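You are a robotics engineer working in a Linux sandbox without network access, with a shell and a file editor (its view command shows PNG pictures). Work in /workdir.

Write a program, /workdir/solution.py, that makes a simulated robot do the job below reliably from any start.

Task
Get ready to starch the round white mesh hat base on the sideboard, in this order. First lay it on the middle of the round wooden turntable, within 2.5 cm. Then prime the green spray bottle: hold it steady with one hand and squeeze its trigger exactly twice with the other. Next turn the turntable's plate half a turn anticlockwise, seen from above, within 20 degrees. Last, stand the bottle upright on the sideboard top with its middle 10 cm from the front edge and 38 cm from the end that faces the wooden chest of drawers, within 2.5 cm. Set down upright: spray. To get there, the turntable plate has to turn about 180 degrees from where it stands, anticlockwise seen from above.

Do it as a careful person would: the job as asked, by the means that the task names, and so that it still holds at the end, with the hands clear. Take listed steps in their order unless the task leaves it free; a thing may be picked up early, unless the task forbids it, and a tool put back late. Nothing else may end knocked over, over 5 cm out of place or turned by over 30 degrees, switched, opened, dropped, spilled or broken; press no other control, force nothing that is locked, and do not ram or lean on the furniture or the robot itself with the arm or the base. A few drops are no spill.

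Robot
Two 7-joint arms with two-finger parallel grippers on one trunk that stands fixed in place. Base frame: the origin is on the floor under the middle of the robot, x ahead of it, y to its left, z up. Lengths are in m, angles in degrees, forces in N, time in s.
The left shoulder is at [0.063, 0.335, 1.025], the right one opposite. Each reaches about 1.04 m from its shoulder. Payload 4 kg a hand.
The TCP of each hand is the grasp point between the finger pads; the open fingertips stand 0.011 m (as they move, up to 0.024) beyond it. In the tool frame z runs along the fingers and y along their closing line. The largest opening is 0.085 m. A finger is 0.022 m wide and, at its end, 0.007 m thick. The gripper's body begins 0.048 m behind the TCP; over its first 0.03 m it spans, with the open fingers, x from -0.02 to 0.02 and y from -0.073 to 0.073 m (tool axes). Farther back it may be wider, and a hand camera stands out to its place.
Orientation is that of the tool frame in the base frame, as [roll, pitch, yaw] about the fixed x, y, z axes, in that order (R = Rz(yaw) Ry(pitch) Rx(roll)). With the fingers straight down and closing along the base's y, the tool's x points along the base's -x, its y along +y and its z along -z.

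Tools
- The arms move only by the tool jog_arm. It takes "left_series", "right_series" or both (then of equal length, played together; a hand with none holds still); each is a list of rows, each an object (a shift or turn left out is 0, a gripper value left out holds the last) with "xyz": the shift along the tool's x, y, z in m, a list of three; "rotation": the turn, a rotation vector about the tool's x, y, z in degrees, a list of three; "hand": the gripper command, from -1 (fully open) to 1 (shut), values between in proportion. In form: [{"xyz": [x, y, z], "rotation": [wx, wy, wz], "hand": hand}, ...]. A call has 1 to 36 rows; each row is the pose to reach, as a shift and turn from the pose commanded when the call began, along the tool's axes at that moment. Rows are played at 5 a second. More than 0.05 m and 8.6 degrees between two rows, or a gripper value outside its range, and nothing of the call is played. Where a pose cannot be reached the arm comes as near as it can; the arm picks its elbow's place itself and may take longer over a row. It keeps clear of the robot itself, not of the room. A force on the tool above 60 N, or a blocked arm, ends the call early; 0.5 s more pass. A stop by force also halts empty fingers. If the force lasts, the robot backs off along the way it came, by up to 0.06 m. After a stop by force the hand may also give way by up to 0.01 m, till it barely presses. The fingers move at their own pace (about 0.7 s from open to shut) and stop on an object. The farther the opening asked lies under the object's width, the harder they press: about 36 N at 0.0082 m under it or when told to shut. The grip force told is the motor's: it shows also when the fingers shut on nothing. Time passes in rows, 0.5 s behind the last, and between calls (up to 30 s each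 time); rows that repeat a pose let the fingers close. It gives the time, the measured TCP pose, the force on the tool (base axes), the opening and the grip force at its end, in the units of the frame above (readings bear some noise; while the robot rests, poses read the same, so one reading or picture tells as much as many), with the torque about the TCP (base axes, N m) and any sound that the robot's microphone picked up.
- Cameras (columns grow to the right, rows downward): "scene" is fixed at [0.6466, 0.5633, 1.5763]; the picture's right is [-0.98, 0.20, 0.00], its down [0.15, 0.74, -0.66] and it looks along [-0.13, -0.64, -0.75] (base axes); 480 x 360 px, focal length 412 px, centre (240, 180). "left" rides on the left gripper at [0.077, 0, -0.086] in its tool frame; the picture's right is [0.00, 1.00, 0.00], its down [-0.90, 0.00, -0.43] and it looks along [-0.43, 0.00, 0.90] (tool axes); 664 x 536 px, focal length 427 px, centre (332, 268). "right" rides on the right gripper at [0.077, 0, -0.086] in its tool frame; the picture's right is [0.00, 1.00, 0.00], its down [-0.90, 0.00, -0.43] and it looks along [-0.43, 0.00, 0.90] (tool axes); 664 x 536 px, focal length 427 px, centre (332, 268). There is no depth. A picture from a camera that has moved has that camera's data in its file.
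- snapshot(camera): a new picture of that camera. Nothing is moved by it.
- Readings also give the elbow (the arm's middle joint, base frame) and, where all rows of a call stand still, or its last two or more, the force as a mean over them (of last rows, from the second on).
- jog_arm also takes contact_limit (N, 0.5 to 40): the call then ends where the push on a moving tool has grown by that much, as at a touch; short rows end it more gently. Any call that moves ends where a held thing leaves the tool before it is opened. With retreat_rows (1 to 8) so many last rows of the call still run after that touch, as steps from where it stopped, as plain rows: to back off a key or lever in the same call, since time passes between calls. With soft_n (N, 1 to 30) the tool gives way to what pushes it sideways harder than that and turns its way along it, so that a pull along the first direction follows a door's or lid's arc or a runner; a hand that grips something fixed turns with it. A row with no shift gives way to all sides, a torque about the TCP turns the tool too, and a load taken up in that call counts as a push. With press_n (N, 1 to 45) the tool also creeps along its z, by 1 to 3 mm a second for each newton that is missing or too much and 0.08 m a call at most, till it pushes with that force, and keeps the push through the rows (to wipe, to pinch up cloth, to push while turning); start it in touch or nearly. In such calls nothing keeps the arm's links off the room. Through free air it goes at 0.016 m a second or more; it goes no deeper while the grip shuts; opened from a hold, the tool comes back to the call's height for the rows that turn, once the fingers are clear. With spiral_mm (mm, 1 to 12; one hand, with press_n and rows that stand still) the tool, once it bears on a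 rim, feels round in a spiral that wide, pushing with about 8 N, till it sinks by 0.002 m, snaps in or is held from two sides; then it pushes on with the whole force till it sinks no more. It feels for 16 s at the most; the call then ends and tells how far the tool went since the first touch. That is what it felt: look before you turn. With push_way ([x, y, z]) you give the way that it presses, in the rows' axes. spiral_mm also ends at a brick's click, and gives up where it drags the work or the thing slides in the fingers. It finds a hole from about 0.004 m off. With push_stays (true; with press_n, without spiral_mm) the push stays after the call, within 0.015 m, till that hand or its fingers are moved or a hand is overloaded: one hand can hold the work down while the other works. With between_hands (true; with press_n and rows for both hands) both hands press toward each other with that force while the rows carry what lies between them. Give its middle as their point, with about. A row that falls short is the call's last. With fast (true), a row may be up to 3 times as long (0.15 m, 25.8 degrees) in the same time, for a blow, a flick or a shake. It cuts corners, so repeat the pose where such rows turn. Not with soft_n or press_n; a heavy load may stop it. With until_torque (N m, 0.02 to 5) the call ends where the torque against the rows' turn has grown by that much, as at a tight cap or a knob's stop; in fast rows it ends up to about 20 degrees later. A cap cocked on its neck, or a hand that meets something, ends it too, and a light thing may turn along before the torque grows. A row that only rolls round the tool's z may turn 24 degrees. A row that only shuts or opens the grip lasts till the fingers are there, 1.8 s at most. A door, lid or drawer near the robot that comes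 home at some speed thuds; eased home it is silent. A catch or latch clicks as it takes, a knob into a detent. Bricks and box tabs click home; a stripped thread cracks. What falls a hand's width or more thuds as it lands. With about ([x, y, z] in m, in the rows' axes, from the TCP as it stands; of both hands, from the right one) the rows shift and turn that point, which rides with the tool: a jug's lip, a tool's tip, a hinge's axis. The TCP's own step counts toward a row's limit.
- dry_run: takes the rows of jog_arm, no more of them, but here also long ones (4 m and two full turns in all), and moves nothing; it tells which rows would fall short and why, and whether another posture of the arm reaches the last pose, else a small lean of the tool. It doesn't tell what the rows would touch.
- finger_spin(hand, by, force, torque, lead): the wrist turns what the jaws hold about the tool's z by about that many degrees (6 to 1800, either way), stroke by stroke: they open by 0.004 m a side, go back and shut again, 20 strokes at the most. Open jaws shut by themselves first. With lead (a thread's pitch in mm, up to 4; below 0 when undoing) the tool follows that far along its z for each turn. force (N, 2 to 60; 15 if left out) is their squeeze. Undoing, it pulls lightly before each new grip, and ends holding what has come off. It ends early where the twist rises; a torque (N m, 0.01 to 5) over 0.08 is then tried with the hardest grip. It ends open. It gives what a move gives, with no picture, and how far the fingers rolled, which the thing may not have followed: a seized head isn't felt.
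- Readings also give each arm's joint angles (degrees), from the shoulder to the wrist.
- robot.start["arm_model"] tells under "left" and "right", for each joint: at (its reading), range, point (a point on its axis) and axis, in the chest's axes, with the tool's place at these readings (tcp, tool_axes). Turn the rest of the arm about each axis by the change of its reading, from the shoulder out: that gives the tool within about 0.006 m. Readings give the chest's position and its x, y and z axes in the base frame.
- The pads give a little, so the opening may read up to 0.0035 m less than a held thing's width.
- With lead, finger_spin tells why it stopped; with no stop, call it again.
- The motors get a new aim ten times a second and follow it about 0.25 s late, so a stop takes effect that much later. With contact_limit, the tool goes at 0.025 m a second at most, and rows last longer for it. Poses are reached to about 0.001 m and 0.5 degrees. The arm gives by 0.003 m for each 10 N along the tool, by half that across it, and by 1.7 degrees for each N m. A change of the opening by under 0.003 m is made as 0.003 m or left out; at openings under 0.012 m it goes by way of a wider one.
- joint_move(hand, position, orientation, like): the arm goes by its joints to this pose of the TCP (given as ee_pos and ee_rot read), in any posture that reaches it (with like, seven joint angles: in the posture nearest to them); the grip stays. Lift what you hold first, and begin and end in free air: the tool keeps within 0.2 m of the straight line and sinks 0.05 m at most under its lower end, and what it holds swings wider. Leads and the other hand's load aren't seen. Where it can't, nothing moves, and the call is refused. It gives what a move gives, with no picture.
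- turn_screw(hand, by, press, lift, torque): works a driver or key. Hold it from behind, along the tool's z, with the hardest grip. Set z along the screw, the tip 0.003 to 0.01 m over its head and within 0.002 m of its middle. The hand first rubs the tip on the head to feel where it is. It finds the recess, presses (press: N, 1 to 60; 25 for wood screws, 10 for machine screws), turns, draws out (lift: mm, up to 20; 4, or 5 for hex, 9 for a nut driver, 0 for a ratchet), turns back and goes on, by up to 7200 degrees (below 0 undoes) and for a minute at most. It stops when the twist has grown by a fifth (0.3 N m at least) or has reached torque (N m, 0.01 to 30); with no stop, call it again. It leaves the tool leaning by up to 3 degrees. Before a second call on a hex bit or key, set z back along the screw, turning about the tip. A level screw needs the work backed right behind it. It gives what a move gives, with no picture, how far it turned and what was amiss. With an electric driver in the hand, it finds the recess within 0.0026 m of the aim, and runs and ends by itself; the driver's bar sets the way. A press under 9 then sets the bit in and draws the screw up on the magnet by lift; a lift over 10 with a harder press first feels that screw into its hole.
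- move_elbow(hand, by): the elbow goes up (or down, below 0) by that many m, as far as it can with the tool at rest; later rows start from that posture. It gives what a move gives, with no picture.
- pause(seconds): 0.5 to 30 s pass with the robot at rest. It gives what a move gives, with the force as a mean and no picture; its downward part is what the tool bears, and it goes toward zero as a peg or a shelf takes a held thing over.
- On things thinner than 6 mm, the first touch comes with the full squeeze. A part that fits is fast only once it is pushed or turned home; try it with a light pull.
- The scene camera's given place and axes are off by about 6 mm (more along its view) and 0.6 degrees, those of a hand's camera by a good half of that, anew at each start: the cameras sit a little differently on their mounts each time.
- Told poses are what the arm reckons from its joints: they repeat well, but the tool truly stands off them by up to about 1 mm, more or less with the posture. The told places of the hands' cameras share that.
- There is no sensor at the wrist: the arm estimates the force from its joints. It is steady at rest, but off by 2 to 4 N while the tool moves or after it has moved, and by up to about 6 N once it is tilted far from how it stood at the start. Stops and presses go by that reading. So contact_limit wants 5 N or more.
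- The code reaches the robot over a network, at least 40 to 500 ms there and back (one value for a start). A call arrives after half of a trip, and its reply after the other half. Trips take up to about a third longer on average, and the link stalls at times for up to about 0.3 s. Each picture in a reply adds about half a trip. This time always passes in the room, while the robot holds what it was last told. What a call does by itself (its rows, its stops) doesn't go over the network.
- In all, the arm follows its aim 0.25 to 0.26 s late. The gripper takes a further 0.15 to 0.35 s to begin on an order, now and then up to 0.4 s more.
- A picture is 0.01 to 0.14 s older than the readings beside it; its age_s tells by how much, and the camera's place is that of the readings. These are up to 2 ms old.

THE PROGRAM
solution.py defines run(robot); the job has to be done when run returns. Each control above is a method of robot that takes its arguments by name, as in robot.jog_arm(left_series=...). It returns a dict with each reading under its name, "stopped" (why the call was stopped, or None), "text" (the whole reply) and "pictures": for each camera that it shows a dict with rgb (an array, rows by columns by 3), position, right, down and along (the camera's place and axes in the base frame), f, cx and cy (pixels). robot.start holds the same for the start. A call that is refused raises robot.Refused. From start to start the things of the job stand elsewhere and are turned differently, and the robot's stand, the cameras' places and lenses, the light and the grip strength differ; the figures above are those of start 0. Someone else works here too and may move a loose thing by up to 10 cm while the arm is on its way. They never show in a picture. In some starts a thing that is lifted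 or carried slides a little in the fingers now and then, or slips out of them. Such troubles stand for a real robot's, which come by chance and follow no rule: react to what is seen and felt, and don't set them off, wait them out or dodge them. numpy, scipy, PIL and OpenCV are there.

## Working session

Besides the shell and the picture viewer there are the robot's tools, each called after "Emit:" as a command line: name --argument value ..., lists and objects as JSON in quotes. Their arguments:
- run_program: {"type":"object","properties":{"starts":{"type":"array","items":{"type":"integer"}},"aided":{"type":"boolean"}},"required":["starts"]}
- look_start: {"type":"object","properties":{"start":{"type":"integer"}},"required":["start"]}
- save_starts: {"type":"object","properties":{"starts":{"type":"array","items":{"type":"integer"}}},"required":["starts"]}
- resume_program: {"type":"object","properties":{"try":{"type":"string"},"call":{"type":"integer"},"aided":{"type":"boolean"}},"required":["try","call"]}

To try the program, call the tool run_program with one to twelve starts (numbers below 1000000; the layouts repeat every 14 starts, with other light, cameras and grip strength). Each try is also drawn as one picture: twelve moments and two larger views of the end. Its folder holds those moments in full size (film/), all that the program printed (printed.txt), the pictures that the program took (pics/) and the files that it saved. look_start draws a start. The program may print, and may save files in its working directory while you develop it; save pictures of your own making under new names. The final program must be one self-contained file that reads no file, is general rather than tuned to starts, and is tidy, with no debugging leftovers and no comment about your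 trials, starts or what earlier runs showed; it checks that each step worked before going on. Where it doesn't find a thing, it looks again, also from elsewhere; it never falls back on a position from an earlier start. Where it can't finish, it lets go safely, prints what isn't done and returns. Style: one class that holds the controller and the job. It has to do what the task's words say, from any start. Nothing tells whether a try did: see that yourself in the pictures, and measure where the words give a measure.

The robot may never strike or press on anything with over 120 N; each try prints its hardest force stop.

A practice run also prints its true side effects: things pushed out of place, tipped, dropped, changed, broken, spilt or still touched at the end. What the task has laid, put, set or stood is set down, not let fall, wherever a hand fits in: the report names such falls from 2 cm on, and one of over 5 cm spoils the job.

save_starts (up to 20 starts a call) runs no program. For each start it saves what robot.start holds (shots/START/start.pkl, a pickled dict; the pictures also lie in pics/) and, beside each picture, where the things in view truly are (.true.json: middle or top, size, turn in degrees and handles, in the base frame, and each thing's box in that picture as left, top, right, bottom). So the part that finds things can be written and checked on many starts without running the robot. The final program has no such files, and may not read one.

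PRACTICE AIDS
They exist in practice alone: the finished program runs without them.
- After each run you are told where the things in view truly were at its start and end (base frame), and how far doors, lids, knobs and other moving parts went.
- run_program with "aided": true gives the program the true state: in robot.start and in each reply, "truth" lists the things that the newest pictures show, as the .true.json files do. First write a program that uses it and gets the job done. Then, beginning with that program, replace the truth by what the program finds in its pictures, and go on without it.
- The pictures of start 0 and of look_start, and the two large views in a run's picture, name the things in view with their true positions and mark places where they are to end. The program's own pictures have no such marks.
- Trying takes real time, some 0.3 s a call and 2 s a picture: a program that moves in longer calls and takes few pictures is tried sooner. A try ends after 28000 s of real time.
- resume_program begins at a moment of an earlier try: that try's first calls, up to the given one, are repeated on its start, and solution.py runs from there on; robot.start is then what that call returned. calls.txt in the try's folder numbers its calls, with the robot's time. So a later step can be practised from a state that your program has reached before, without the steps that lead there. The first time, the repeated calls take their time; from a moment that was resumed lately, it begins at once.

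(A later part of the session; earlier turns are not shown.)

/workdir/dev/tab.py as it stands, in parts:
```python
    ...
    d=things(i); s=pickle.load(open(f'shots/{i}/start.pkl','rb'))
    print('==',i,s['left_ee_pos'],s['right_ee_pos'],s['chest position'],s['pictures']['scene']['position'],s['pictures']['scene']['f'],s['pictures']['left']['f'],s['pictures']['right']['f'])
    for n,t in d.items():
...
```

View /workdir/dev/scene0.png

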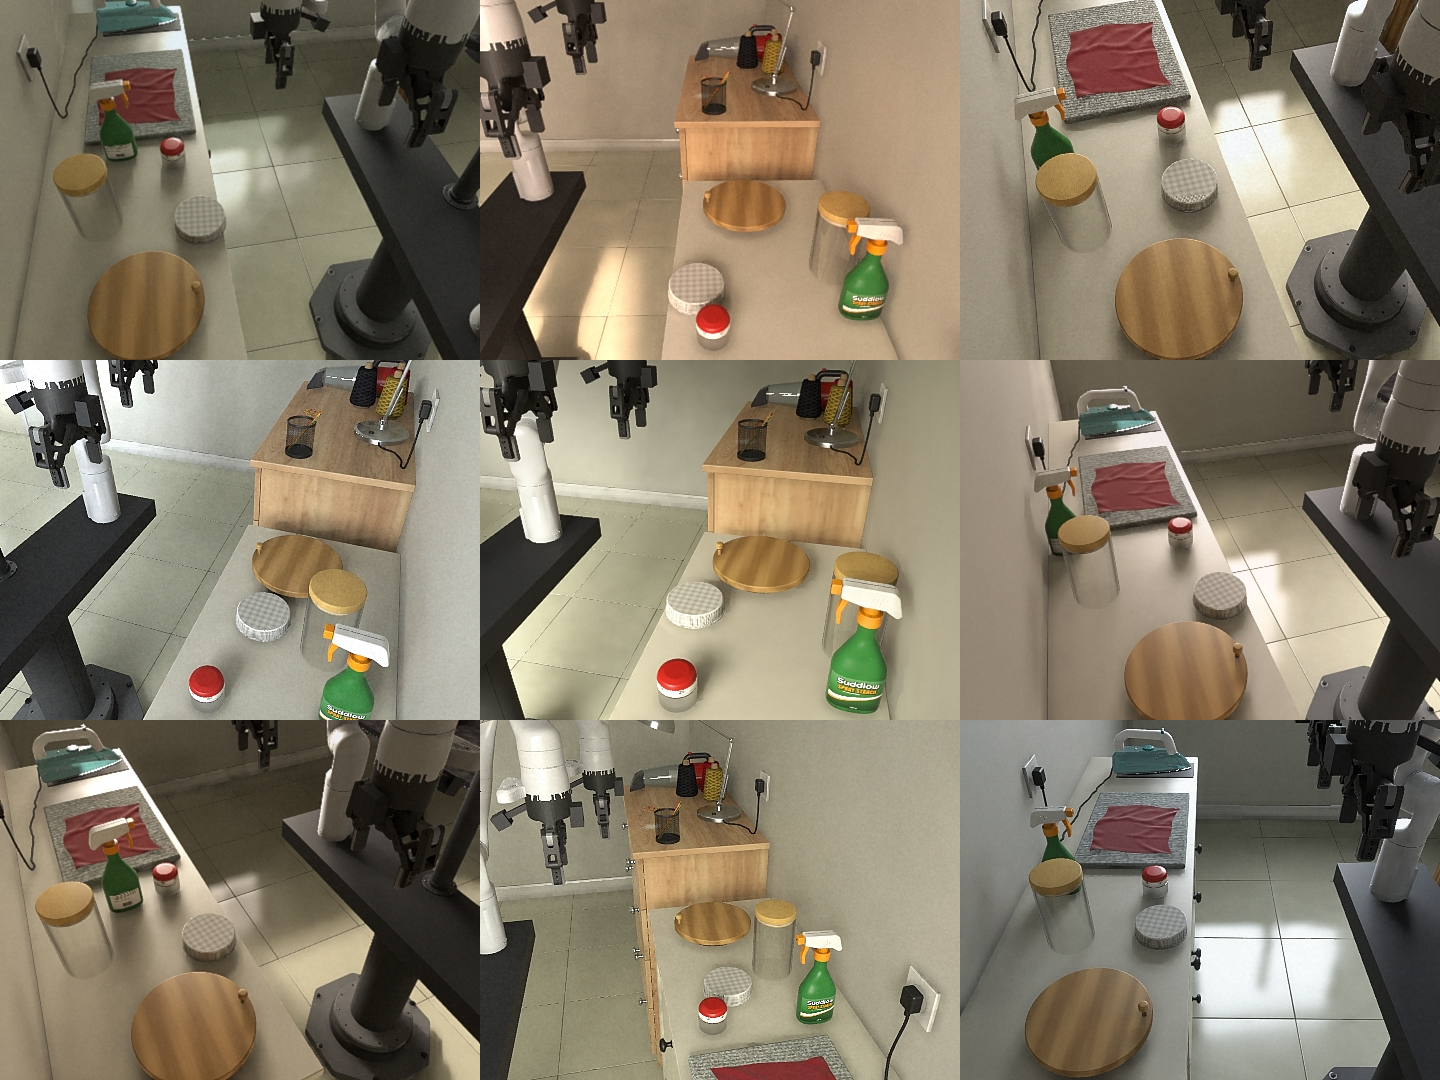

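View /workdir/dev/scene1.png

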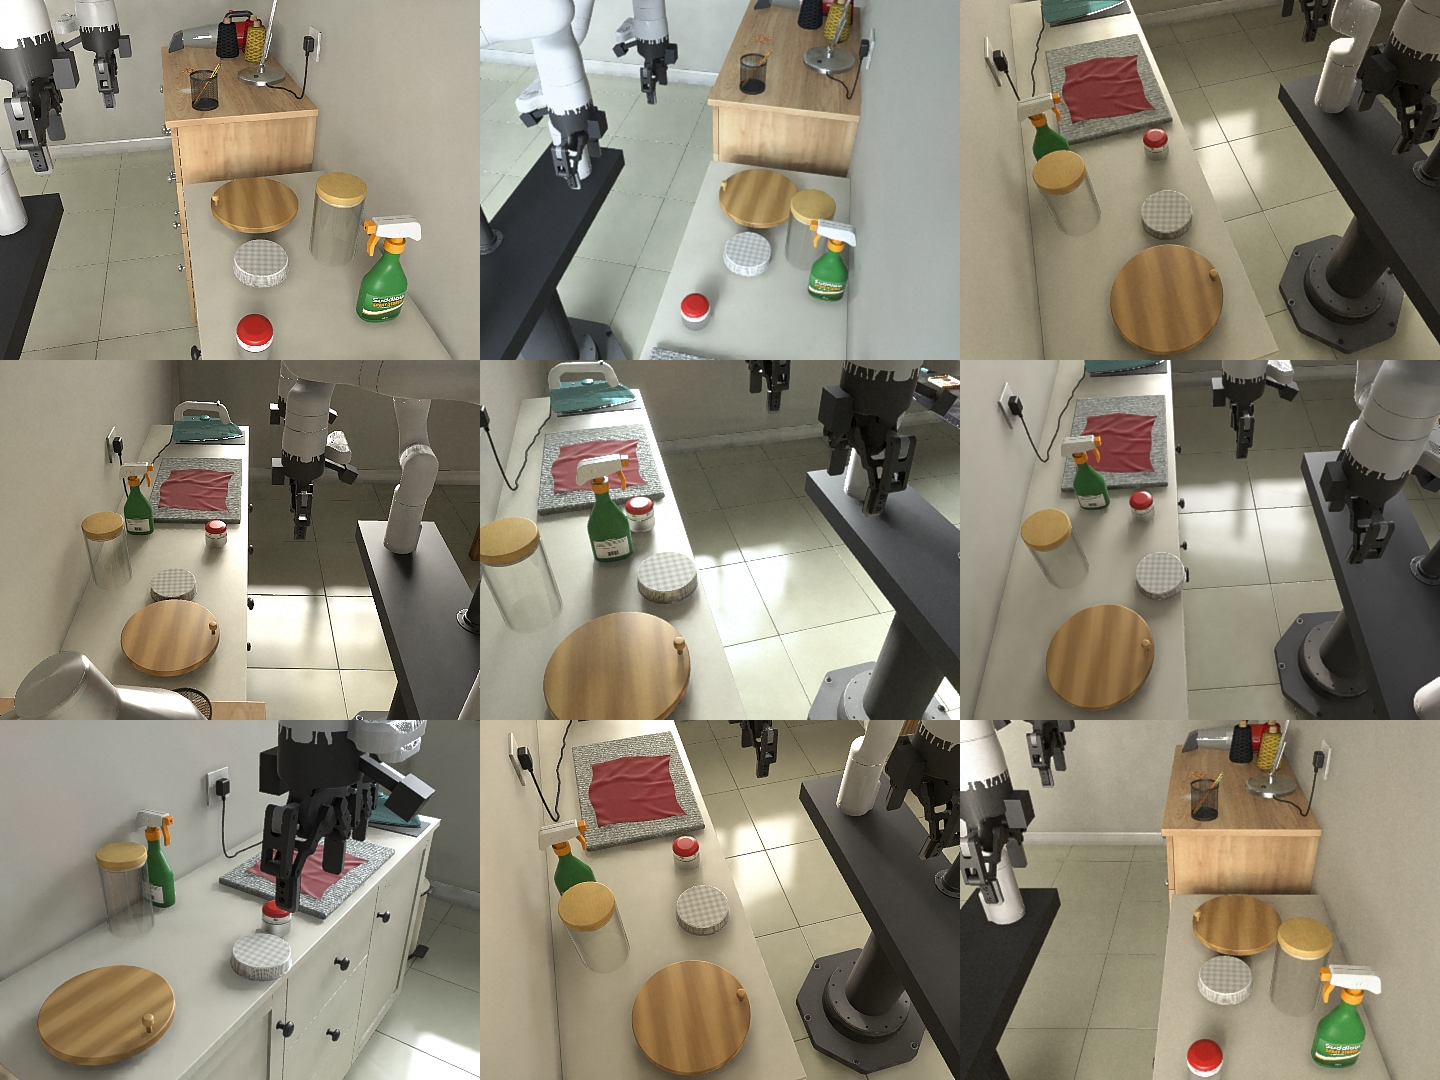

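```bash
cd /workdir; cat > dev/base.py <<'E'
import numpy as np, pickle
from scipy.spatial.transform import Rotation as Rot
def unit(v):
    v=np.asarray(v,float); return v/np.linalg.norm(v)
def frame(z,x):
    z=unit(z); x=np.asarray(x,float); x=unit(x-z*(x@z)); return np.column_stack([x,np.cross(z,x),z])
CAM_AT=np.array([0.077,0,-0.086]); CAM_AX=np.array([[0,1,0],[-.9026,0,-.4305],[-.4305,0,.9026]]).T
def cam_pose(eye,target,up):
    al=unit(np.asarray(target,float)-eye); dn=-np.asarray(up,float); dn=unit(dn-al*(dn@al)); rt=np.cross(dn,al)
    R=np.column_stack([rt,dn,al])@CAM_AX.T
    return np.asarray(eye,float)-R@CAM_AT,R
class B:
    def __init__(s,robot):
        s.r=robot; s.last=robot.start; s.cmd={}; s.n=0; s.shots=[]
        for h in('left','right'): s.sync(h)
    def pose(s,h):
        return np.array(s.last[h+'_ee_pos']),Rot.from_euler('xyz',s.last[h+'_ee_rot'],degrees=True).as_matrix()
    def sync(s,h): s.cmd[h]=s.pose(h)
    def rows(s,h,poses,grip=None):
        p0,R0=s.cmd[h]; out=[]
        for p,R in poses:
            d={'xyz':(R0.T@(p-p0)).tolist(),'rotation':Rot.from_matrix(R0.T@R).as_rotvec(degrees=True).tolist()}
            if grip is not None: d['hand']=grip
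            out.append(d)
        return out
    def move(s,goals,step=0.04,grip={},show=True,**kw):
        n=1
        for h,(p,R) in goals.items():
            p0,R0=s.cmd[h]
            n=max(n,int(np.ceil(np.linalg.norm(p-p0)/step)),int(np.ceil(np.degrees(Rot.from_matrix(R0.T@R).magnitude())/7.5)))
        paths={}
        for h,(p,R) in goals.items():
            p0,R0=s.cmd[h]; rv=Rot.from_matrix(R0.T@R).as_rotvec()
            paths[h]=[(p0+(p-p0)*k/n,R0@Rot.from_rotvec(rv*k/n).as_matrix()) for k in range(1,n+1)]
        return s.play(paths,grip,show,**kw)
    def play(s,paths,grip={},show=True,**kw):
        n=len(next(iter(paths.values())))
        for a in range(0,n,36):
            s.last=s.r.jog_arm(**{h+'_series':s.rows(h,P[a:a+36],grip.get(h)) for h,P in paths.items()},**kw)
            for h,P in paths.items():
                s.cmd[h]=P[a:a+36][-1]
                e=np.linalg.norm(s.pose(h)[0]-s.cmd[h][0])
                if show: print(h,'t %.1f'%s.last['time'],'err %.4f'%e,s.last[h+'_ee_pos'],'F',s.last[h+'_wrist_force'],'gap',s.last[h+'_finger_gap'],s.last[h+'_gripper_force'],'q',s.last[h+'_joint angles'],s.last['stopped'])
                if s.last['stopped'] or e>0.012: s.sync(h); print('   TEXT',s.last['text'][:400].replace('\n',' | '))
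            if s.last['stopped']: break
        return s.last
    def snap(s,c,tag=''):
        r=s.r.snapshot(camera=c); p=r['pictures'][c]
        s.shots.append(dict(tag=tag,cam=c,pic=p,truth=r.get('truth'),read={k:v for k,v in s.last.items() if k not in('pictures','truth')}))
        pickle.dump(s.shots,open('shots.pkl','wb')); return r
    def truth(s,name):
        return [t for t in s.r.start['truth'] if t['name']==name][0]
E
cat dev/base.py > solution.py; cat >> solution.py <<'E'
def run(robot):
    b=B(robot); print(str(robot.start['truth'])[:300])
    B0=np.array([0.718,-0.24,0.8]); H=np.array([0.593,-0.049,0.8]); T=np.array([0.7,0.14,0.834])
    up=[0,0,1]
    r=b.move({'right':cam_pose(np.array([0.42,-0.24,1.12]),B0+[0,0,0.12],up) if 0 else (np.array([0.5,-0.24,1.1]),frame([1,0,-0.6],[0,0,1]) if 0 else frame([1,0,-1],[-1,0,0]))})
    print(r.keys(), r['pictures'].keys()); print(r['text'])
    b.snap('right'); b.snap('scene')
    b.move({'left':(np.array([0.62,0.1,1.05]),frame([0.2,0,-1],[-1,0,0]))})
    b.snap('left')
    print(robot.dry_run(left_series=b.rows('left',[(np.array([0.9,0.1,0.9]),frame([0,0,-1],[-1,0,0]))])))
    b.move({'left':(np.array([0.55,-0.049,0.92]),frame([0.2,0,-1],[-1,0,0]))})
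    b.snap('left')
    b.move({'left':(np.array([0.5,0.1,1.1]),frame([0.2,0,-1],[-1,0,0]))})
    b.move({'right':(np.array([0.5,-0.45,1.1]),frame([1,0,-1],[-1,0,0]))})
    b.move({'right':(np.array([0.68,-0.42,1.05]),frame([0.3,1,-0.7],[0,0,-1]))})
    b.snap('right')
    b.move({'right':(np.array([0.718,-0.40,1.0]),frame([0,1,-0.45],[0,0,-1]))})
    b.snap('right'); b.snap('scene')
    b.move({'left':(np.array([0.68,-0.03,1.05]),frame([0.2,-1,-0.7],[0,0,-1]))})
    b.snap('left')
    b.move({'left':(np.array([0.718,-0.08,1.0]),frame([0,-1,-0.45],[0,0,-1]))})
    b.snap('left');b.snap('right'); b.snap('scene')
E
```

```text
(no output)
```

Emit:
run_program --starts '[6]' --aided true

```text
start 6: the program ran to its end; ended at 25 s after 21 calls; force stops 0; side effects: none; picture: runs/002_start6/film.png
truly, at the start (base frame, m): buckram hat base middle [0.593, -0.049, 0.814], turned -172.0 degrees; turntable top [0.7, 0.14, 0.834], turned -90.0 degrees; starch spray middle [0.718, -0.24, 0.912], turned 0.0 degrees; spray starch bottle trigger middle [0.688, -0.24, 0.98], turned to -0.0 degrees (shut 0.0, open 20.0); turntable plate middle [0.699, 0.14, 0.827], turned to 0.0 degrees (shut 0.0, open 360.0); timer dial middle [0.62, -0.25, 0.848], turned to 0.0 degrees (shut 0.0, open 355.0); kitchen timer middle [0.62, -0.25, 0.817], turned -90.0 degrees; hook pot middle [0.62, 0.49, 0.999], turned -90.0 degrees
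truly, at the end (base frame, m): buckram hat base middle [0.593, -0.049, 0.814], turned -172.0 degrees; turntable top [0.7, 0.14, 0.834], turned -90.0 degrees; starch spray middle [0.718, -0.24, 0.912], turned 0.0 degrees; spray starch bottle trigger middle [0.688, -0.24, 0.98], turned to -0.0 degrees (shut 0.0, open 20.0); turntable plate middle [0.699, 0.14, 0.827], turned to 0.0 degrees (shut 0.0, open 360.0); sideboard top top [0.738, -0.4, 0.8], turned -90.0 degrees; wooden jar lid middle [0.84, -0.109, 0.967], turned -90.0 degrees; notions jar middle [0.84, -0.109, 0.882], turned -90.0 degrees; lining cloth middle [0.703, -0.524, 0.819], its own corners [[0.586, -0.385, 0.82], [0.578, -0.639, 0.821], [0.802, -0.654, 0.819], [0.811, -0.4, 0.819]], 100% lying open; timer dial middle [0.62, -0.25, 0.848], turned to 0.0 degrees (shut 0.0, open 355.0); turntable middle [0.7, 0.14, 0.809], turned -90.0 degrees; pressing board middle [0.7, -0.55, 0.809], turned -90.0 degrees; kitchen timer middle [0.62, -0.25, 0.817], turned -90.0 degrees; iron plug middle [0.937, -0.47, 1.0], turned -90.0 degrees
truly, parts that move: spray starch bottle trigger turns from 0 (shut) to 20 (open) degrees: -0 at the start, -0 to -0 on the way, -0 at the end; turntable plate turns from 0 (shut) to 360 (open) degrees: 0 at the start, 0 to 0 on the way, 0 at the end; timer dial turns from 0 (shut) to 355 (open) degrees: 0 at the start, 0 to 0 on the way, 0 at the end
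 1.0994] F [-0.8, 1.3, 0.7] gap 0.0852 0.0 q [17.3, 19.5, -20.4, 75.4, 13.7, 77.4, 141.7] None
right t 13.2 err 0.0008 [0.5001, -0.4492, 1.1002] F [-0.3, -2.6, 1.4] gap 0.0852 0.0 q [57.0, -22.5, 64.0, 119.8, 23.8, 26.9, 176.6] None
right t 15.4 err 0.0977 [0.5868, -0.4349, 1.0752] F [-0.3, -2.5, 0.9] gap 0.0852 0.0 q [115.4, -90.1, 39.2, 99.6, 81.2, 89.6, 175.3] None
   TEXT time: 15.4 | left_ee_pos: [0.5003, 0.0994, 1.0995] | left_ee_rot: [-180.0, 11.3, -179.8] | left_wrist_force: [-1.4, 0.8, -0.7] | left_moment: [-0.04, -0.16, -0.04] | left_finger_gap: 0.0852 | left_gripper_force: 0.1 | left_joint angles: [17.4, 19.4, -20.4, 75.4, 13.7, 77.4, 141.6] | left_elbow: [0.1929, 0.2939, 1.422] | right_ee_pos: [0.5868, -0.4349, 1.0752] | right_ee_rot: [177.0, 50.3, -147.0] | right_wrist_force: [
right t 16.8 err 0.1533 [0.5885, -0.4349, 1.0742] F [-0.6, -2.7, 0.3] gap 0.0852 0.0 q [121.9, -94.3, 30.1, 98.6, 86.6, 99.5, 175.5] None
   TEXT time: 16.8 | left_ee_pos: [0.5004, 0.0995, 1.0996] | left_ee_rot: [-180.0, 11.3, -179.8] | left_wrist_force: [-2.1, 1.5, 0.0] | left_moment: [-0.1, -0.24, -0.03] | left_finger_gap: 0.0852 | left_gripper_force: 0.1 | left_joint angles: [17.4, 19.4, -20.4, 75.4, 13.7, 77.4, 141.6] | left_elbow: [0.1929, 0.2939, 1.422] | right_ee_pos: [0.5885, -0.4349, 1.0742] | right_ee_rot: [176.8, 50.4, -146.2] | right_wrist_force: [-0
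left t 21.6 err 0.0438 [0.6451, -0.0055, 1.0601] F [-2.0, 0.5, -0.9] gap 0.0852 0.0 q [-13.8, 82.8, -123.9, 78.3, 88.1, 76.4, 175.2] None
   TEXT time: 21.6 | left_ee_pos: [0.6451, -0.0055, 1.0601] | left_ee_rot: [-173.1, 47.9, 120.7] | left_wrist_force: [-2.0, 0.5, -0.9] | left_moment: [-0.02, -0.08, 0.01] | left_finger_gap: 0.0852 | left_gripper_force: 0.0 | left_joint angles: [-13.8, 82.8, -123.9, 78.3, 88.1, 76.4, 175.2] | left_elbow: [0.4611, 0.444, 1.0829] | left hand out of reach, approached as far as the arm can: row 10 (row 10: joint 7 at its end (1
left t 23.7 err 0.1183 [0.6471, -0.0062, 1.0593] F [-1.4, 0.3, 0.2] gap 0.0852 0.0 q [-11.6, 85.7, -129.1, 78.1, 92.6, 80.7, 175.4] None
   TEXT time: 23.7 | left_ee_pos: [0.6471, -0.0062, 1.0593] | left_ee_rot: [-173.0, 48.0, 120.7] | left_wrist_force: [-1.4, 0.3, 0.2] | left_moment: [0.15, -0.06, 0.03] | left_finger_gap: 0.0852 | left_gripper_force: 0.0 | left_joint angles: [-11.6, 85.7, -129.1, 78.1, 92.6, 80.7, 175.4] | left_elbow: [0.467, 0.4301, 1.0619] | left hand out of reach, approached as far as the arm can: row 1 (row 1: joint 7 at its end (1 is
```

```bash
cd /workdir; ls runs/002_start6 runs/002_start6/pics; cut -c1-700 runs/002_start6/printed.txt | head -60; cat runs/002_start6/calls.txt | cut -c1-150
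```

```text
runs/002_start6:
calls.txt
film
film.png
pics
printed.txt
shots.pkl
solution.py

runs/002_start6/pics:
000_left.json
000_left.png
000_right.json
000_right.png
000_scene.json
000_scene.png
002_right.json
002_right.png
003_scene.json
003_scene.png
005_left.json
005_left.png
008_left.json
008_left.png
014_right.json
014_right.png
016_right.json
016_right.png
017_scene.json
017_scene.png
019_left.json
019_left.png
022_left.json
022_left.png
023_right.json
023_right.png
024_scene.json
024_scene.png
[{'name': 'buckram hat base', 'centre': [0.593, -0.049, 0.814], 'size': [0.12, 0.12, 0.029], 'yaw': -172.0, 'tilt': 0, 'foot_top_z': [0.8, 0.829]}, {'name': 'turntable', 'top': [0.7, 0.14, 0.834], 'size': [0.13, 0.13], 'yaw': -90.0}, {'name': 'starch spray', 'centre': [0.718, -0.24, 0.912], 'size': 
right t 2.0 err 0.0008 [0.4997, -0.2394, 1.0995] F [0.1, -2.0, 0.5] gap 0.0852 0.1 q [-30.2, -8.6, -44.3, 118.8, 13.1, 24.4, 154.0] None
dict_keys(['stopped', 'text', 'time', 'left_ee_pos', 'left_ee_rot', 'left_wrist_force', 'left_moment', 'left_finger_gap', 'left_gripper_force', 'left_joint angles', 'left_elbow', 'right_ee_pos', 'right_ee_rot', 'right_wrist_force', 'right_moment', 'right_finger_gap', 'right_gripper_force', 'right_joint angles', 'right_elbow', "right joints allow a turn about the tool's z of", 'chest position', 'chest axes', 'truth', 'pictures']) dict_keys([])
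time: 2.0
left_ee_pos: [0.418, 0.1916, 1.1345]
left_ee_rot: [180.0, 0.0, -180.0]
left_wrist_force: [0.3, 3.2, 1.1]
left_moment: [-0.43, 0.04, -0.06]
left_finger_gap: 0.0852
left_gripper_force: 0.1
left_joint angles: [4.3, 10.6, -21.0, 79.2, 3.8, 90.9, 155.1]
left_elbow: [0.136, 0.3301, 1.439]
right_ee_pos: [0.4997, -0.2394, 1.0995]
right_ee_rot: [-179.9, 44.9, -179.9]
right_wrist_force: [0.1, -2.0, 0.5]
right_moment: [0.26, 0.09, 0.34]
right_finger_gap: 0.0852
right_gripper_force: 0.1
right_joint angles: [-30.2, -8.6, -44.3, 118.8, 13.1, 24.4, 154.0]
right_elbow: [-0.0021, -0.3019, 1.4399]
right joints allow a turn about the tool's z of: [360.0, -30.0]
chest position: [0.0001, 0.0001, 1.0247]
chest axes: [[1.0, 0.0, 0.0], [0.0, 1.0, 0.0], [0.0, 0.0, 1.0]]
left t 4.8 err 0.0001 [0.62, 0.1001, 1.0499] F [-1.2, 2.7, 0.3] gap 0.0852 0.0 q [15.5, 35.6, -19.1, 58.8, 17.1, 77.6, 147.3] None
{'stopped': None, 'text': 'left hand would fall short: row 1 (row 1: joint 4 at its end (1 is at the shoulder); short by 0.179 m and 7.0 degrees; no clear posture reaches the last pose from here)', 'left hand would fall short': 'row 1 (row 1: joint 4 at its end (1 is at the shoulder); short by 0.179 m and 7.0 degrees; no clear posture reaches the last pose from here)', 'truth': [{'name': 'buckram hat base', 'centre': [0.593, -0.049, 0.814], 'size': [0.12, 0.12, 0.029], 'yaw': -172.0, 'tilt': 0, 'foot_top_z': [0.8, 0.829]}, {'name': 'turntable', 'top': [0.7, 0.14, 0.834], 'size': [0.13, 0.13], 'yaw': -90.0}, {'name': 'starch spray', 'centre': [0.718, -0.24, 0.912], 'size': [0.099, 0.052, 0.22
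left t 7.3 err 0.0002 [0.5502, -0.049, 0.92] F [-0.4, 1.1, -0.7] gap 0.0852 0.0 q [33.5, 43.0, -15.6, 69.1, 21.1, 62.3, 126.6] None
left t 10.3 err 0.0009 [0.5005, 0.0996, 1.0994] F [-0.8, 1.3, 0.7] gap 0.0852 0.0 q [17.3, 19.5, -20.4, 75.4, 13.7, 77.4, 141.7] None
right t 13.2 err 0.0008 [0.5001, -0.4492, 1.1002] F [-0.3, -2.6, 1.4] gap 0.0852 0.0 q [57.0, -22.5, 64.0, 119.8, 23.8, 26.9, 176.6] None
right t 15.4 err 0.0977 [0.5868, -0.4349, 1.0752] F [-0.3, -2.5, 0.9] gap 0.0852 0.0 q [115.4, -90.1, 39.2, 99.6, 81.2, 89.6, 175.3] None
   TEXT time: 15.4 | left_ee_pos: [0.5003, 0.0994, 1.0995] | left_ee_rot: [-180.0, 11.3, -179.8] | left_wrist_force: [-1.4, 0.8, -0.7] | left_moment: [-0.04, -0.16, -0.04] | left_finger_gap: 0.0852 | left_gripper_force: 0.1 | left_joint angles: [17.4, 19.4, -20.4, 75.4, 13.7, 77.4, 141.6] | left_elbow: [0.1929, 0.2939, 1.422] | right_ee_pos: [0.5868, -0.4349, 1.0752] | right_ee_rot: [177.0, 50.3, -147.0] | right_wrist_force: [
right t 16.8 err 0.1533 [0.5885, -0.4349, 1.0742] F [-0.6, -2.7, 0.3] gap 0.0852 0.0 q [121.9, -94.3, 30.1, 98.6, 86.6, 99.5, 175.5] None
   TEXT time: 16.8 | left_ee_pos: [0.5004, 0.0995, 1.0996] | left_ee_rot: [-180.0, 11.3, -179.8] | left_wrist_force: [-2.1, 1.5, 0.0] | left_moment: [-0.1, -0.24, -0.03] | left_finger_gap: 0.0852 | left_gripper_force: 0.1 | left_joint angles: [17.4, 19.4, -20.4, 75.4, 13.7, 77.4, 141.6] | left_elbow: [0.1929, 0.2939, 1.422] | right_ee_pos: [0.5885, -0.4349, 1.0742] | right_ee_rot: [176.8, 50.4, -146.2] | right_wrist_force: [-0
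left t 21.6 err 0.0438 [0.6451, -0.0055, 1.0601] F [-2.0, 0.5, -0.9] gap 0.0852 0.0 q [-13.8, 82.8, -123.9, 78.3, 88.1, 76.4, 175.2] None
   TEXT time: 21.6 | left_ee_pos: [0.6451, -0.0055, 1.0601] | left_ee_rot: [-173.1, 47.9, 120.7] | left_wrist_force: [-2.0, 0.5, -0.9] | left_moment: [-0.02, -0.08, 0.01] | left_finger_gap: 0.0852 | left_gripper_force: 0.0 | left_joint angles: [-13.8, 82.8, -123.9, 78.3, 88.1, 76.4, 175.2] | left_elbow: [0.4611, 0.444, 1.0829] | left hand out of reach, approached as far as the arm can: row 10 (row 10: joint 7 at its end (1
left t 23.7 err 0.1183 [0.6471, -0.0062, 1.0593] F [-1.4, 0.3, 0.2] gap 0.0852 0.0 q [-11.6, 85.7, -129.1, 78.1, 92.6, 80.7, 175.4] None
   TEXT time: 23.7 | left_ee_pos: [0.6471, -0.0062, 1.0593] | left_ee_rot: [-173.0, 48.0, 120.7] | left_wrist_force: [-1.4, 0.3, 0.2] | left_moment: [0.15, -0.06, 0.03] | left_finger_gap: 0.0852 | left_gripper_force: 0.0 | left_joint angles: [-11.6, 85.7, -129.1, 78.1, 92.6, 80.7, 175.4] | left_elbow: [0.467, 0.4301, 1.0619] | left hand out of reach, approached as far as the arm can: row 1 (row 1: joint 7 at its end (1 is 
1 2.0 s jog_arm
2 2.2 s snapshot
3 2.6 s snapshot
4 4.8 s jog_arm
5 5.0 s snapshot
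6 5.3 s dry_run
7 7.3 s jog_arm
8 7.5 s snapshot
9 10.3 s jog_arm
10 13.2 s jog_arm
11 15.4 s jog_arm
12 15.6 s snapshot
13 16.8 s jog_arm
14 17.1 s snapshot
15 17.4 s snapshot
16 21.6 s jog_arm
17 21.9 s snapshot
18 23.7 s jog_arm
19 23.9 s snapshot
20 24.3 s snapshot
21 24.6 s snapshot
```

View /workdir/runs/002_start6/film.png

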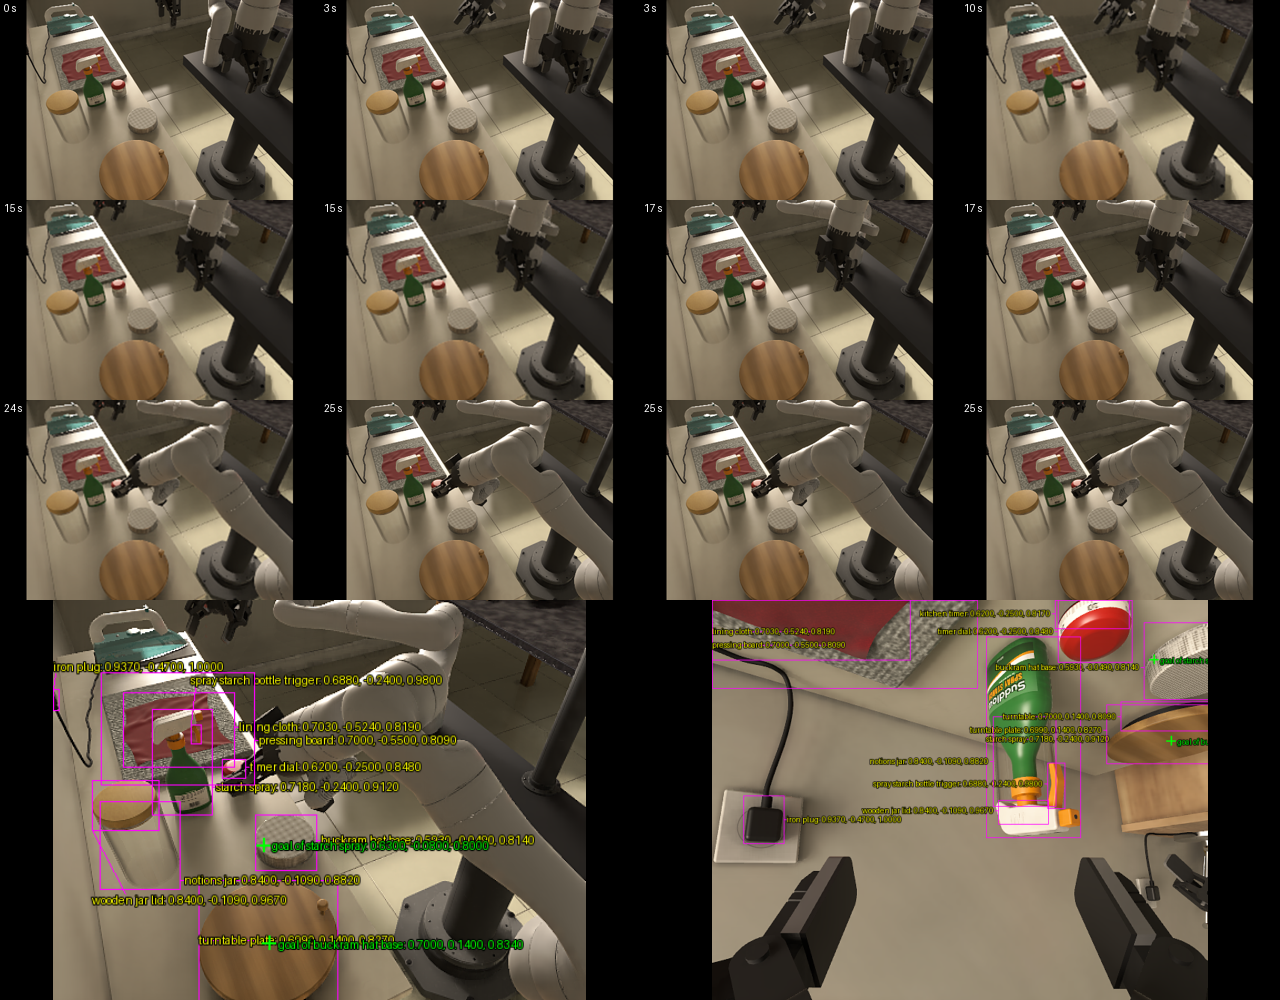

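```bash
cd /workdir; cat > dev/mont.py <<'E'
import sys
from PIL import Image
out=sys.argv[1]; cols=int(sys.argv[2]); sc=float(sys.argv[3]); fs=sys.argv[4:]
ims=[Image.open(f).convert('RGB') for f in fs]
w=max(i.width for i in ims); h=max(i.height for i in ims)
W=Image.new('RGB',(w*cols,h*((len(ims)+cols-1)//cols)))
for j,im in enumerate(ims): W.paste(im,((j%cols)*w,(j//cols)*h))
W.resize((int(W.width*sc),int(W.height*sc)),Image.LANCZOS).save(out)
E
P=runs/002_start6/pics; python3 dev/mont.py dev/m.png 2 1 $P/002_right.png $P/005_left.png $P/008_left.png $P/022_left.png
```

```text
(no output)
```

View /workdir/dev/m.png

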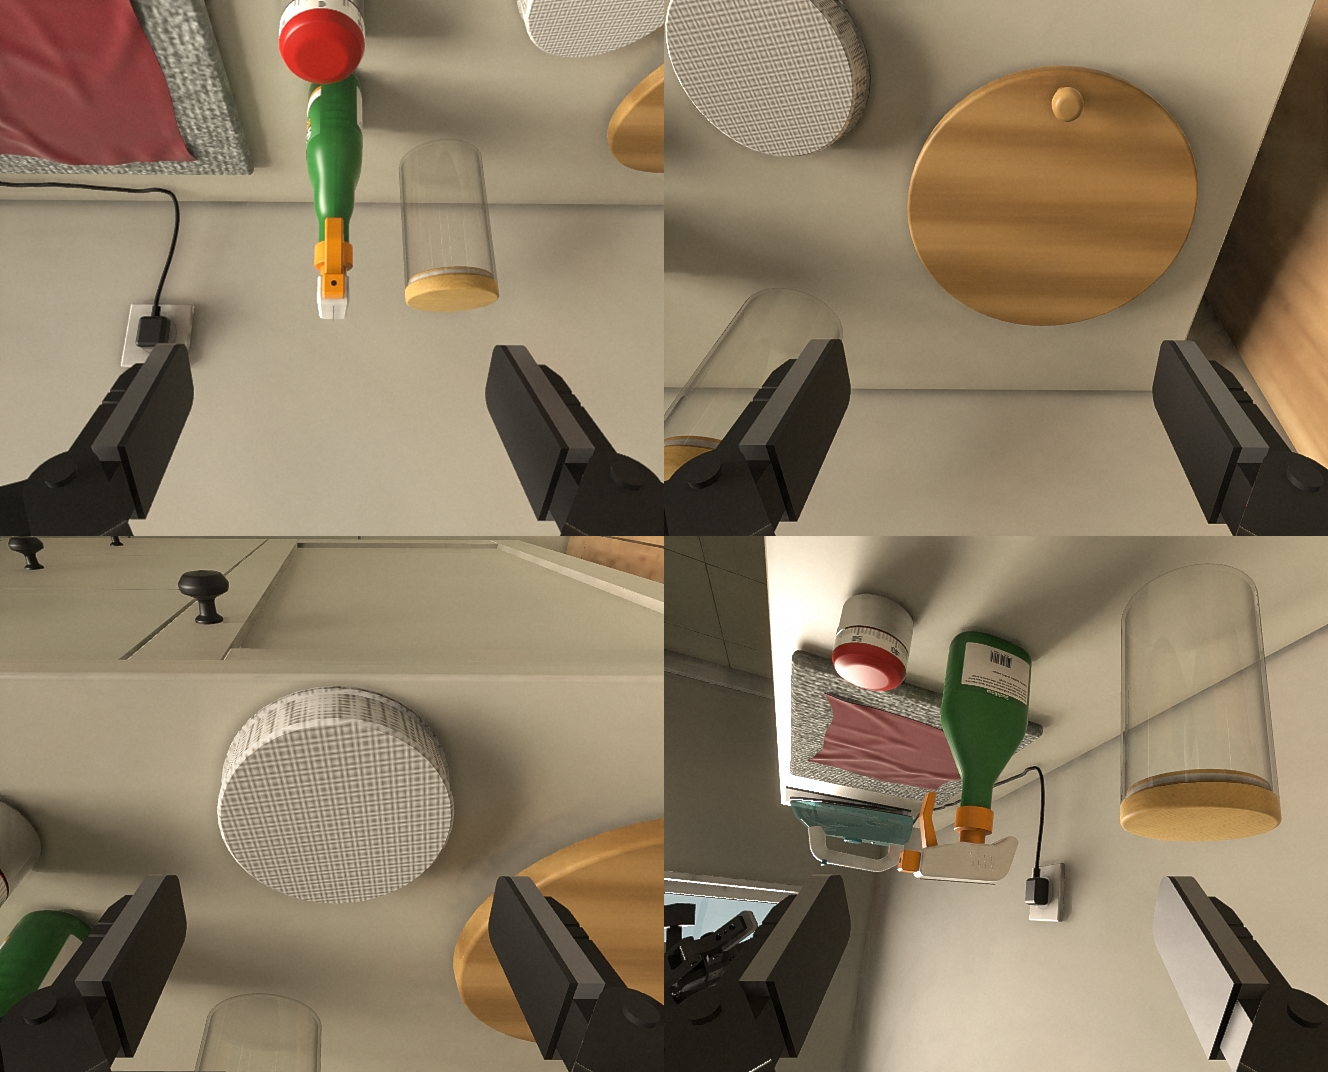

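```bash
cd /workdir; cat > dev/rect.py <<'E'
import numpy as np, cv2, json
def load(path):
    p=json.load(open(path+'.json')); p={k:(np.array(v) if isinstance(v,list) else v) for k,v in p.items()}
    p['rgb']=cv2.imread(path+'.png')[:,:,::-1].copy(); return p
def proj(p,P):
    d=np.asarray(P)-p['position']; z=d@p['along']
    return np.stack([p['cx']+p['f']*(d@p['right'])/z,p['cy']+p['f']*(d@p['down'])/z],-1)
def rect(p,o,u,v,ur,vr,res=0.0004,grid=0.01):
    us=np.arange(ur[0],ur[1],res); vs=np.arange(vr[1],vr[0],-res)
    P=np.asarray(o)+us[None,:,None]*np.asarray(u)+vs[:,None,None]*np.asarray(v)
    q=(proj(p,P)-0.5).astype(np.float32)
    im=cv2.remap(p['rgb'],q[...,0],q[...,1],cv2.INTER_CUBIC)
    if grid:
        ov=im.copy()
        for a in np.arange(np.ceil(ur[0]/grid),ur[1]/grid):
            x=int(round((a*grid-ur[0])/res)); cv2.line(ov,(x,0),(x,im.shape[0]),(0,0,255),1)
        for a in np.arange(np.ceil(vr[0]/grid),vr[1]/grid):
            y=int(round((vr[1]-a*grid)/res)); cv2.line(ov,(0,y),(im.shape[1],y),(0,0,255),1)
        im=cv2.addWeighted(im,0.8,ov,0.2,0)
        for a in np.arange(np.ceil(ur[0]/grid),ur[1]/grid):
            x=int(round((a*grid-ur[0])/res))
            if a%2==0: cv2.putText(im,'%d'%round(a*grid*1000),(x-8,12),0,0.35,(255,255,0),1)
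        for a in np.arange(np.ceil(vr[0]/grid),vr[1]/grid):
            y=int(round((vr[1]-a*grid)/res))
            if a%2==0: cv2.putText(im,'%d'%round(a*grid*1000),(0,y+4),0,0.35,(255,255,0),1)
    return im
def save(name,ims):
    h=max(i.shape[0] for i in ims)
    cv2.imwrite(name,np.hstack([np.pad(i,((0,h-i.shape[0]),(0,4),(0,0))) for i in ims])[:,:,::-1])
E
cat > dev/t1.py <<'E'
from rect import *
P='../runs/002_start6/pics/'
a=rect(load(P+'022_left'),[0.718,-0.24,0.8],[1,0,0],[0,0,1],(-0.07,0.07),(-0.02,0.25),0.0003)
b=rect(load(P+'002_right'),[0.718,-0.24,0.8],[0,1,0],[0,0,1],(-0.05,0.05),(-0.02,0.25),0.0003)
c=rect(load(P+'016_right'),[0.718,-0.24,0.8],[1,0,0],[0,0,1],(-0.07,0.07),(-0.02,0.25),0.0003)
save('m.png',[a,b,c])
E
cd dev; python3 t1.py
```

```text
(no output)
```

View /workdir/dev/m.png

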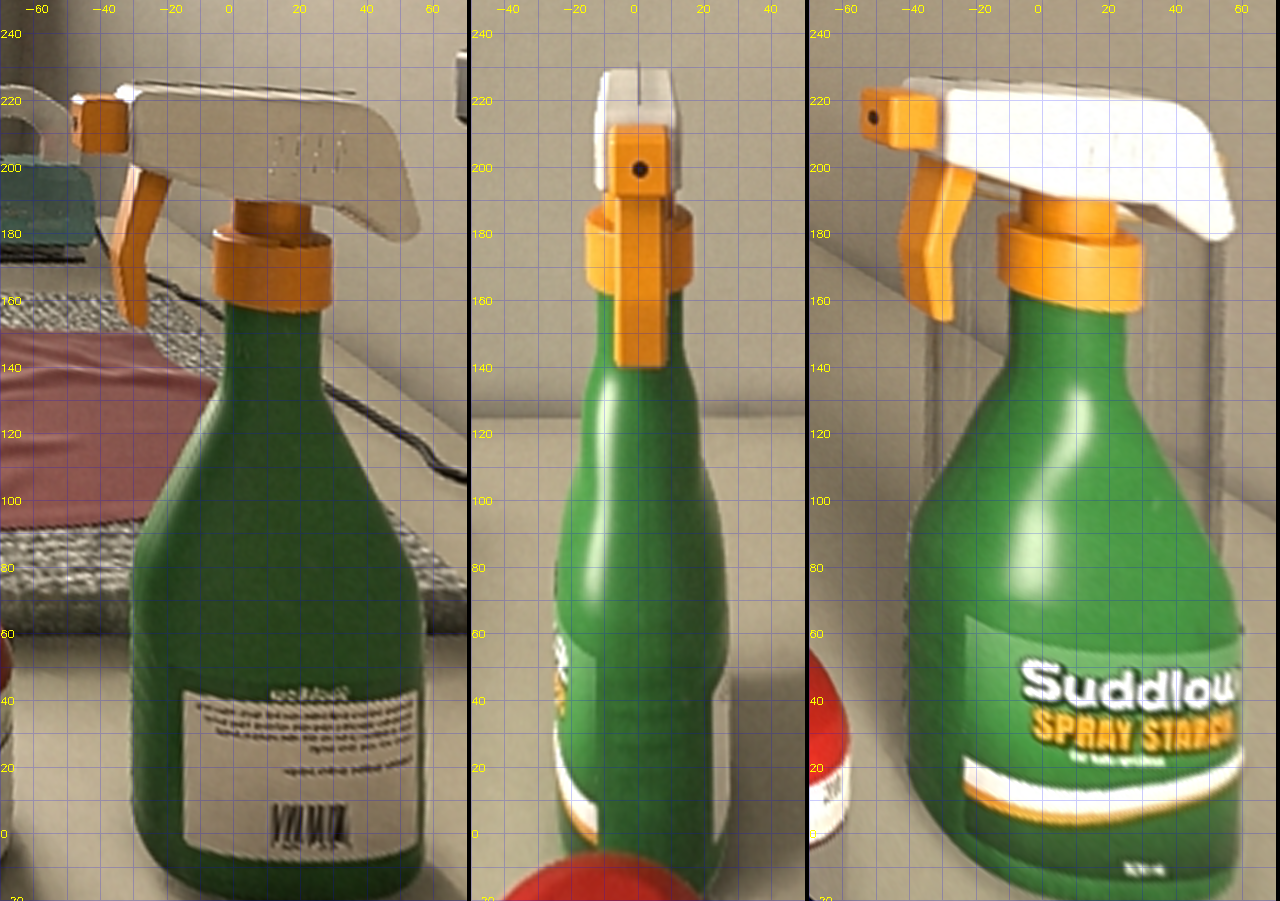

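```bash
cd /workdir; cat >> dev/base.py <<'E'
def hand_R(heading,pitch,roll=0.0):
    "fingers lean by pitch (0 = straight down) toward heading; roll 0 = camera on the upper side, + = anticlockwise from above"
    R=np.array([[1,0,0],[0,-1,0],[0,0,-1.]])
    return Rot.from_euler('z',heading,degrees=True).as_matrix()@Rot.from_euler('y',-pitch,degrees=True).as_matrix()@Rot.from_euler('z',roll,degrees=True).as_matrix()@R
def unwind(b):
    paths={}
    for h,s in(('left',1),('right',-1)):
        p0,R0=b.cmd[h]; p1=np.array([0.42,0.22*s,1.2])
        paths[h]=[(p0+(p1-p0)*min(1,k/8),R0@Rot.from_euler('z',7.5*k,degrees=True).as_matrix()) for k in range(1,25)]
    b.play(paths)
E
cat dev/base.py > solution.py; cat >> solution.py <<'E'
def run(robot):
    b=B(robot); A=np.array
    unwind(b)
    b.move({'left':(A([0.58,0.2,1.15]),hand_R(0,35)),'right':(A([0.58,-0.2,1.15]),hand_R(0,35))})
    b.snap('left');b.snap('right');b.snap('scene')
    b.move({'left':(A([0.6,0.2,1.1]),hand_R(-60,60)),'right':(A([0.62,-0.15,1.0]),hand_R(0,0))})
    b.move({'left':(A([0.62,0.15,1.08]),hand_R(-90,100))})
    b.snap('left')
    b.move({'right':(A([0.62,-0.15,1.0]),hand_R(0,0,90))}); b.snap('left')
    b.move({'right':(A([0.62,-0.15,1.0]),hand_R(0,0,90))},grip={'right':1}); robot.pause(seconds=1); b.snap('left'); b.snap('right')
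    b.move({'right':(A([0.62,-0.15,1.0]),hand_R(0,0,0))}); 
    b.move({'right':(A([0.62,-0.15,1.0]),hand_R(0,0,-90))}); b.snap('left')
    for g in (0.75,0.5,0.25,0,-0.25,-0.5,-0.75):
        b.play({'right':[b.cmd['right']]*4},grip={'right':g})
        if g in(0.5,0): b.snap('left')
E
```

```text
(no output)
```

Emit:
run_program --starts '[7]' --aided true

```text
start 7: the program ran to its end; ended at 40 s after 26 calls; force stops 0; side effects: none; picture: runs/003_start7/film.png
truly, at the start (base frame, m): buckram hat base middle [0.68, -0.087, 0.814], turned 2.0 degrees; turntable top [0.7, 0.19, 0.834], turned -90.0 degrees; starch spray middle [0.84, -0.219, 0.912], turned 0.0 degrees; spray starch bottle trigger middle [0.809, -0.219, 0.98], turned to -0.0 degrees (shut 0.0, open 20.0); turntable plate middle [0.699, 0.19, 0.827], turned to 0.0 degrees (shut 0.0, open 360.0); sideboard top top [0.738, -0.35, 0.8], turned -90.0 degrees; timer dial middle [0.62, -0.2, 0.848], turned to 0.0 degrees (shut 0.0, open 355.0); crochet hook middle [0.631, 0.533, 1.017], turned 5.0 degrees; hook pot middle [0.62, 0.54, 0.999], turned -90.0 degrees; crochet hook middle [0.63, 0.549, 1.017], turned 5.0 degrees
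truly, at the end (base frame, m): buckram hat base middle [0.68, -0.087, 0.814], turned 2.0 degrees; starch spray middle [0.84, -0.219, 0.912], turned 0.0 degrees; spray starch bottle trigger middle [0.809, -0.219, 0.98], turned to -0.0 degrees (shut 0.0, open 20.0); turntable plate middle [0.699, 0.19, 0.827], turned to 0.0 degrees (shut 0.0, open 360.0); sideboard top top [0.738, -0.35, 0.8], turned -90.0 degrees; timer dial middle [0.62, -0.2, 0.848], turned to 0.0 degrees (shut 0.0, open 355.0); kitchen timer middle [0.62, -0.2, 0.817], turned -90.0 degrees; wooden jar lid middle [0.809, -0.03, 0.967], turned -90.0 degrees; notions jar middle [0.809, -0.03, 0.882], turned -90.0 degrees; lining cloth middle [0.703, -0.474, 0.819], its own corners [[0.586, -0.335, 0.82], [0.578, -0.589, 0.821], [0.803, -0.604, 0.819], [0.811, -0.349, 0.819]], 100% lying open; hook pot middle [0.62, 0.54, 0.999], turned -90.0 degrees; pressing board middle [0.7, -0.5, 0.809], turned -90.0 degrees; iron plug middle [0.937, -0.42, 1.0], turned -90.0 degrees; top sideboard drawer middle [0.672, -0.35, 0.63], slid to 0.0 (shut 0.0, open 0.308)
truly, parts that move: spray starch bottle trigger turns from 0 (shut) to 20 (open) degrees: -0 at the start, -0 to -0 on the way, -0 at the end; turntable plate turns from 0 (shut) to 360 (open) degrees: 0 at the start, 0 to 0 on the way, 0 at the end; timer dial turns from 0 (shut) to 355 (open) degrees: 0 at the start, 0 to 0 on the way, 0 at the end; top sideboard drawer slides from 0 (shut) to 308 (open) mm: 0 at the start, 0 to 0 on the way, 0 at the end
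 (row 1: joint 6, 7 at its end (1 i
right t 3.4 err 0.1843 [0.4004, -0.1937, 1.1907] F [0.5, -1.7, -1.4] gap 0.0851 0.0 q [23.9, 8.6, 9.6, 71.0, -7.9, 102.1, 104.0] None
   TEXT time: 3.4 | left_ee_pos: [0.417, 0.2198, 1.1926] | left_ee_rot: [-179.9, -0.3, 124.0] | left_wrist_force: [-0.7, -0.2, 1.0] | left_moment: [0.03, -0.27, 0.07] | left_finger_gap: 0.0851 | left_gripper_force: 0.1 | left_joint angles: [-27.4, 39.3, -106.6, 68.0, 43.0, 117.6, 175.4] | left_elbow: [0.2859, 0.463, 1.3542] | left hand out of reach, approached as far as the arm can: row 1 (row 1: joint 6, 7 at its end (1 i
left t 9.8 err 0.0014 [0.6005, 0.2013, 1.1001] F [-1.9, 4.1, -2.8] gap 0.0851 0.0 q [-59.0, 44.3, -78.1, 99.0, -11.3, 32.3, 68.5] None
right t 9.8 err 0.0020 [0.6199, -0.1486, 0.9986] F [-0.7, -0.6, 0.1] gap 0.0851 0.0 q [30.8, 42.6, 30.6, 55.9, -20.5, 86.2, -5.7] None
left t 11.9 err 0.0012 [0.6202, 0.1512, 1.0798] F [-1.9, 4.0, -4.1] gap 0.0851 0.1 q [-43.7, 91.7, -90.6, 77.3, -10.1, 56.7, 96.6] None
right t 15.2 err 0.0013 [0.6201, -0.1489, 0.9994] F [0.8, 0.0, 0.1] gap 0.0851 0.1 q [22.2, 41.0, 10.6, 55.3, -7.4, 84.3, 76.8] None
right t 17.4 err 0.0018 [0.6199, -0.1488, 0.9987] F [0.2, -0.1, 1.1] gap 0.0 18.4 q [22.3, 41.0, 10.6, 55.5, -7.4, 84.2, 76.7] None
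right t 22.8 err 0.0015 [0.62, -0.1491, 0.9988] F [0.3, -0.3, -0.5] gap 0.0 18.4 q [31.4, 42.5, 31.8, 56.3, -21.3, 86.0, -5.3] None
right t 25.9 err 0.0023 [0.6198, -0.1485, 0.9983] F [-0.7, -0.4, -0.3] gap 0.0 19.1 q [38.3, 46.1, 50.2, 56.8, -33.9, 89.6, -88.4] None
right t 28.1 err 0.0019 [0.6198, -0.1487, 0.9986] F [-0.7, -0.4, -0.4] gap 0.0109 0.1 q [38.3, 46.0, 50.2, 56.8, -33.8, 89.6, -88.3] None
right t 30.0 err 0.0020 [0.6198, -0.1486, 0.9986] F [-0.6, -0.4, -0.3] gap 0.0208 0.1 q [38.3, 46.0, 50.2, 56.8, -33.8, 89.6, -88.3] None
right t 32.1 err 0.0020 [0.6198, -0.1486, 0.9986] F [-0.6, -0.4, -0.3] gap 0.032 0.0 q [38.3, 46.0, 50.2, 56.8, -33.8, 89.6, -88.3] None
right t 34.1 err 0.0020 [0.6198, -0.1486, 0.9986] F [-0.6, -0.5, -0.3] gap 0.0432 0.0 q [38.3, 46.0, 50.2, 56.8, -33.8, 89.6, -88.3] None
right t 36.2 err 0.0020 [0.6198, -0.1486, 0.9986] F [-0.6, -0.5, -0.3] gap 0.0531 0.1 q [38.3, 46.0, 50.2, 56.8, -33.8, 89.6, -88.3] None
right t 38.1 err 0.0019 [0.6198, -0.1487, 0.9986] F [-0.5, -0.4, -0.3] gap 0.064 0.0 q [38.3, 46.0, 50.2, 56.8, -33.8, 89.6, -88.3] None
right t 40.0 err 0.0020 [0.6198, -0.1486, 0.9986] F [-0.5, -0.4, -0.3] gap 0.0752 0.1 q [38.3, 46.0, 50.2, 56.8, -33.8, 89.6, -88.3] None
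```

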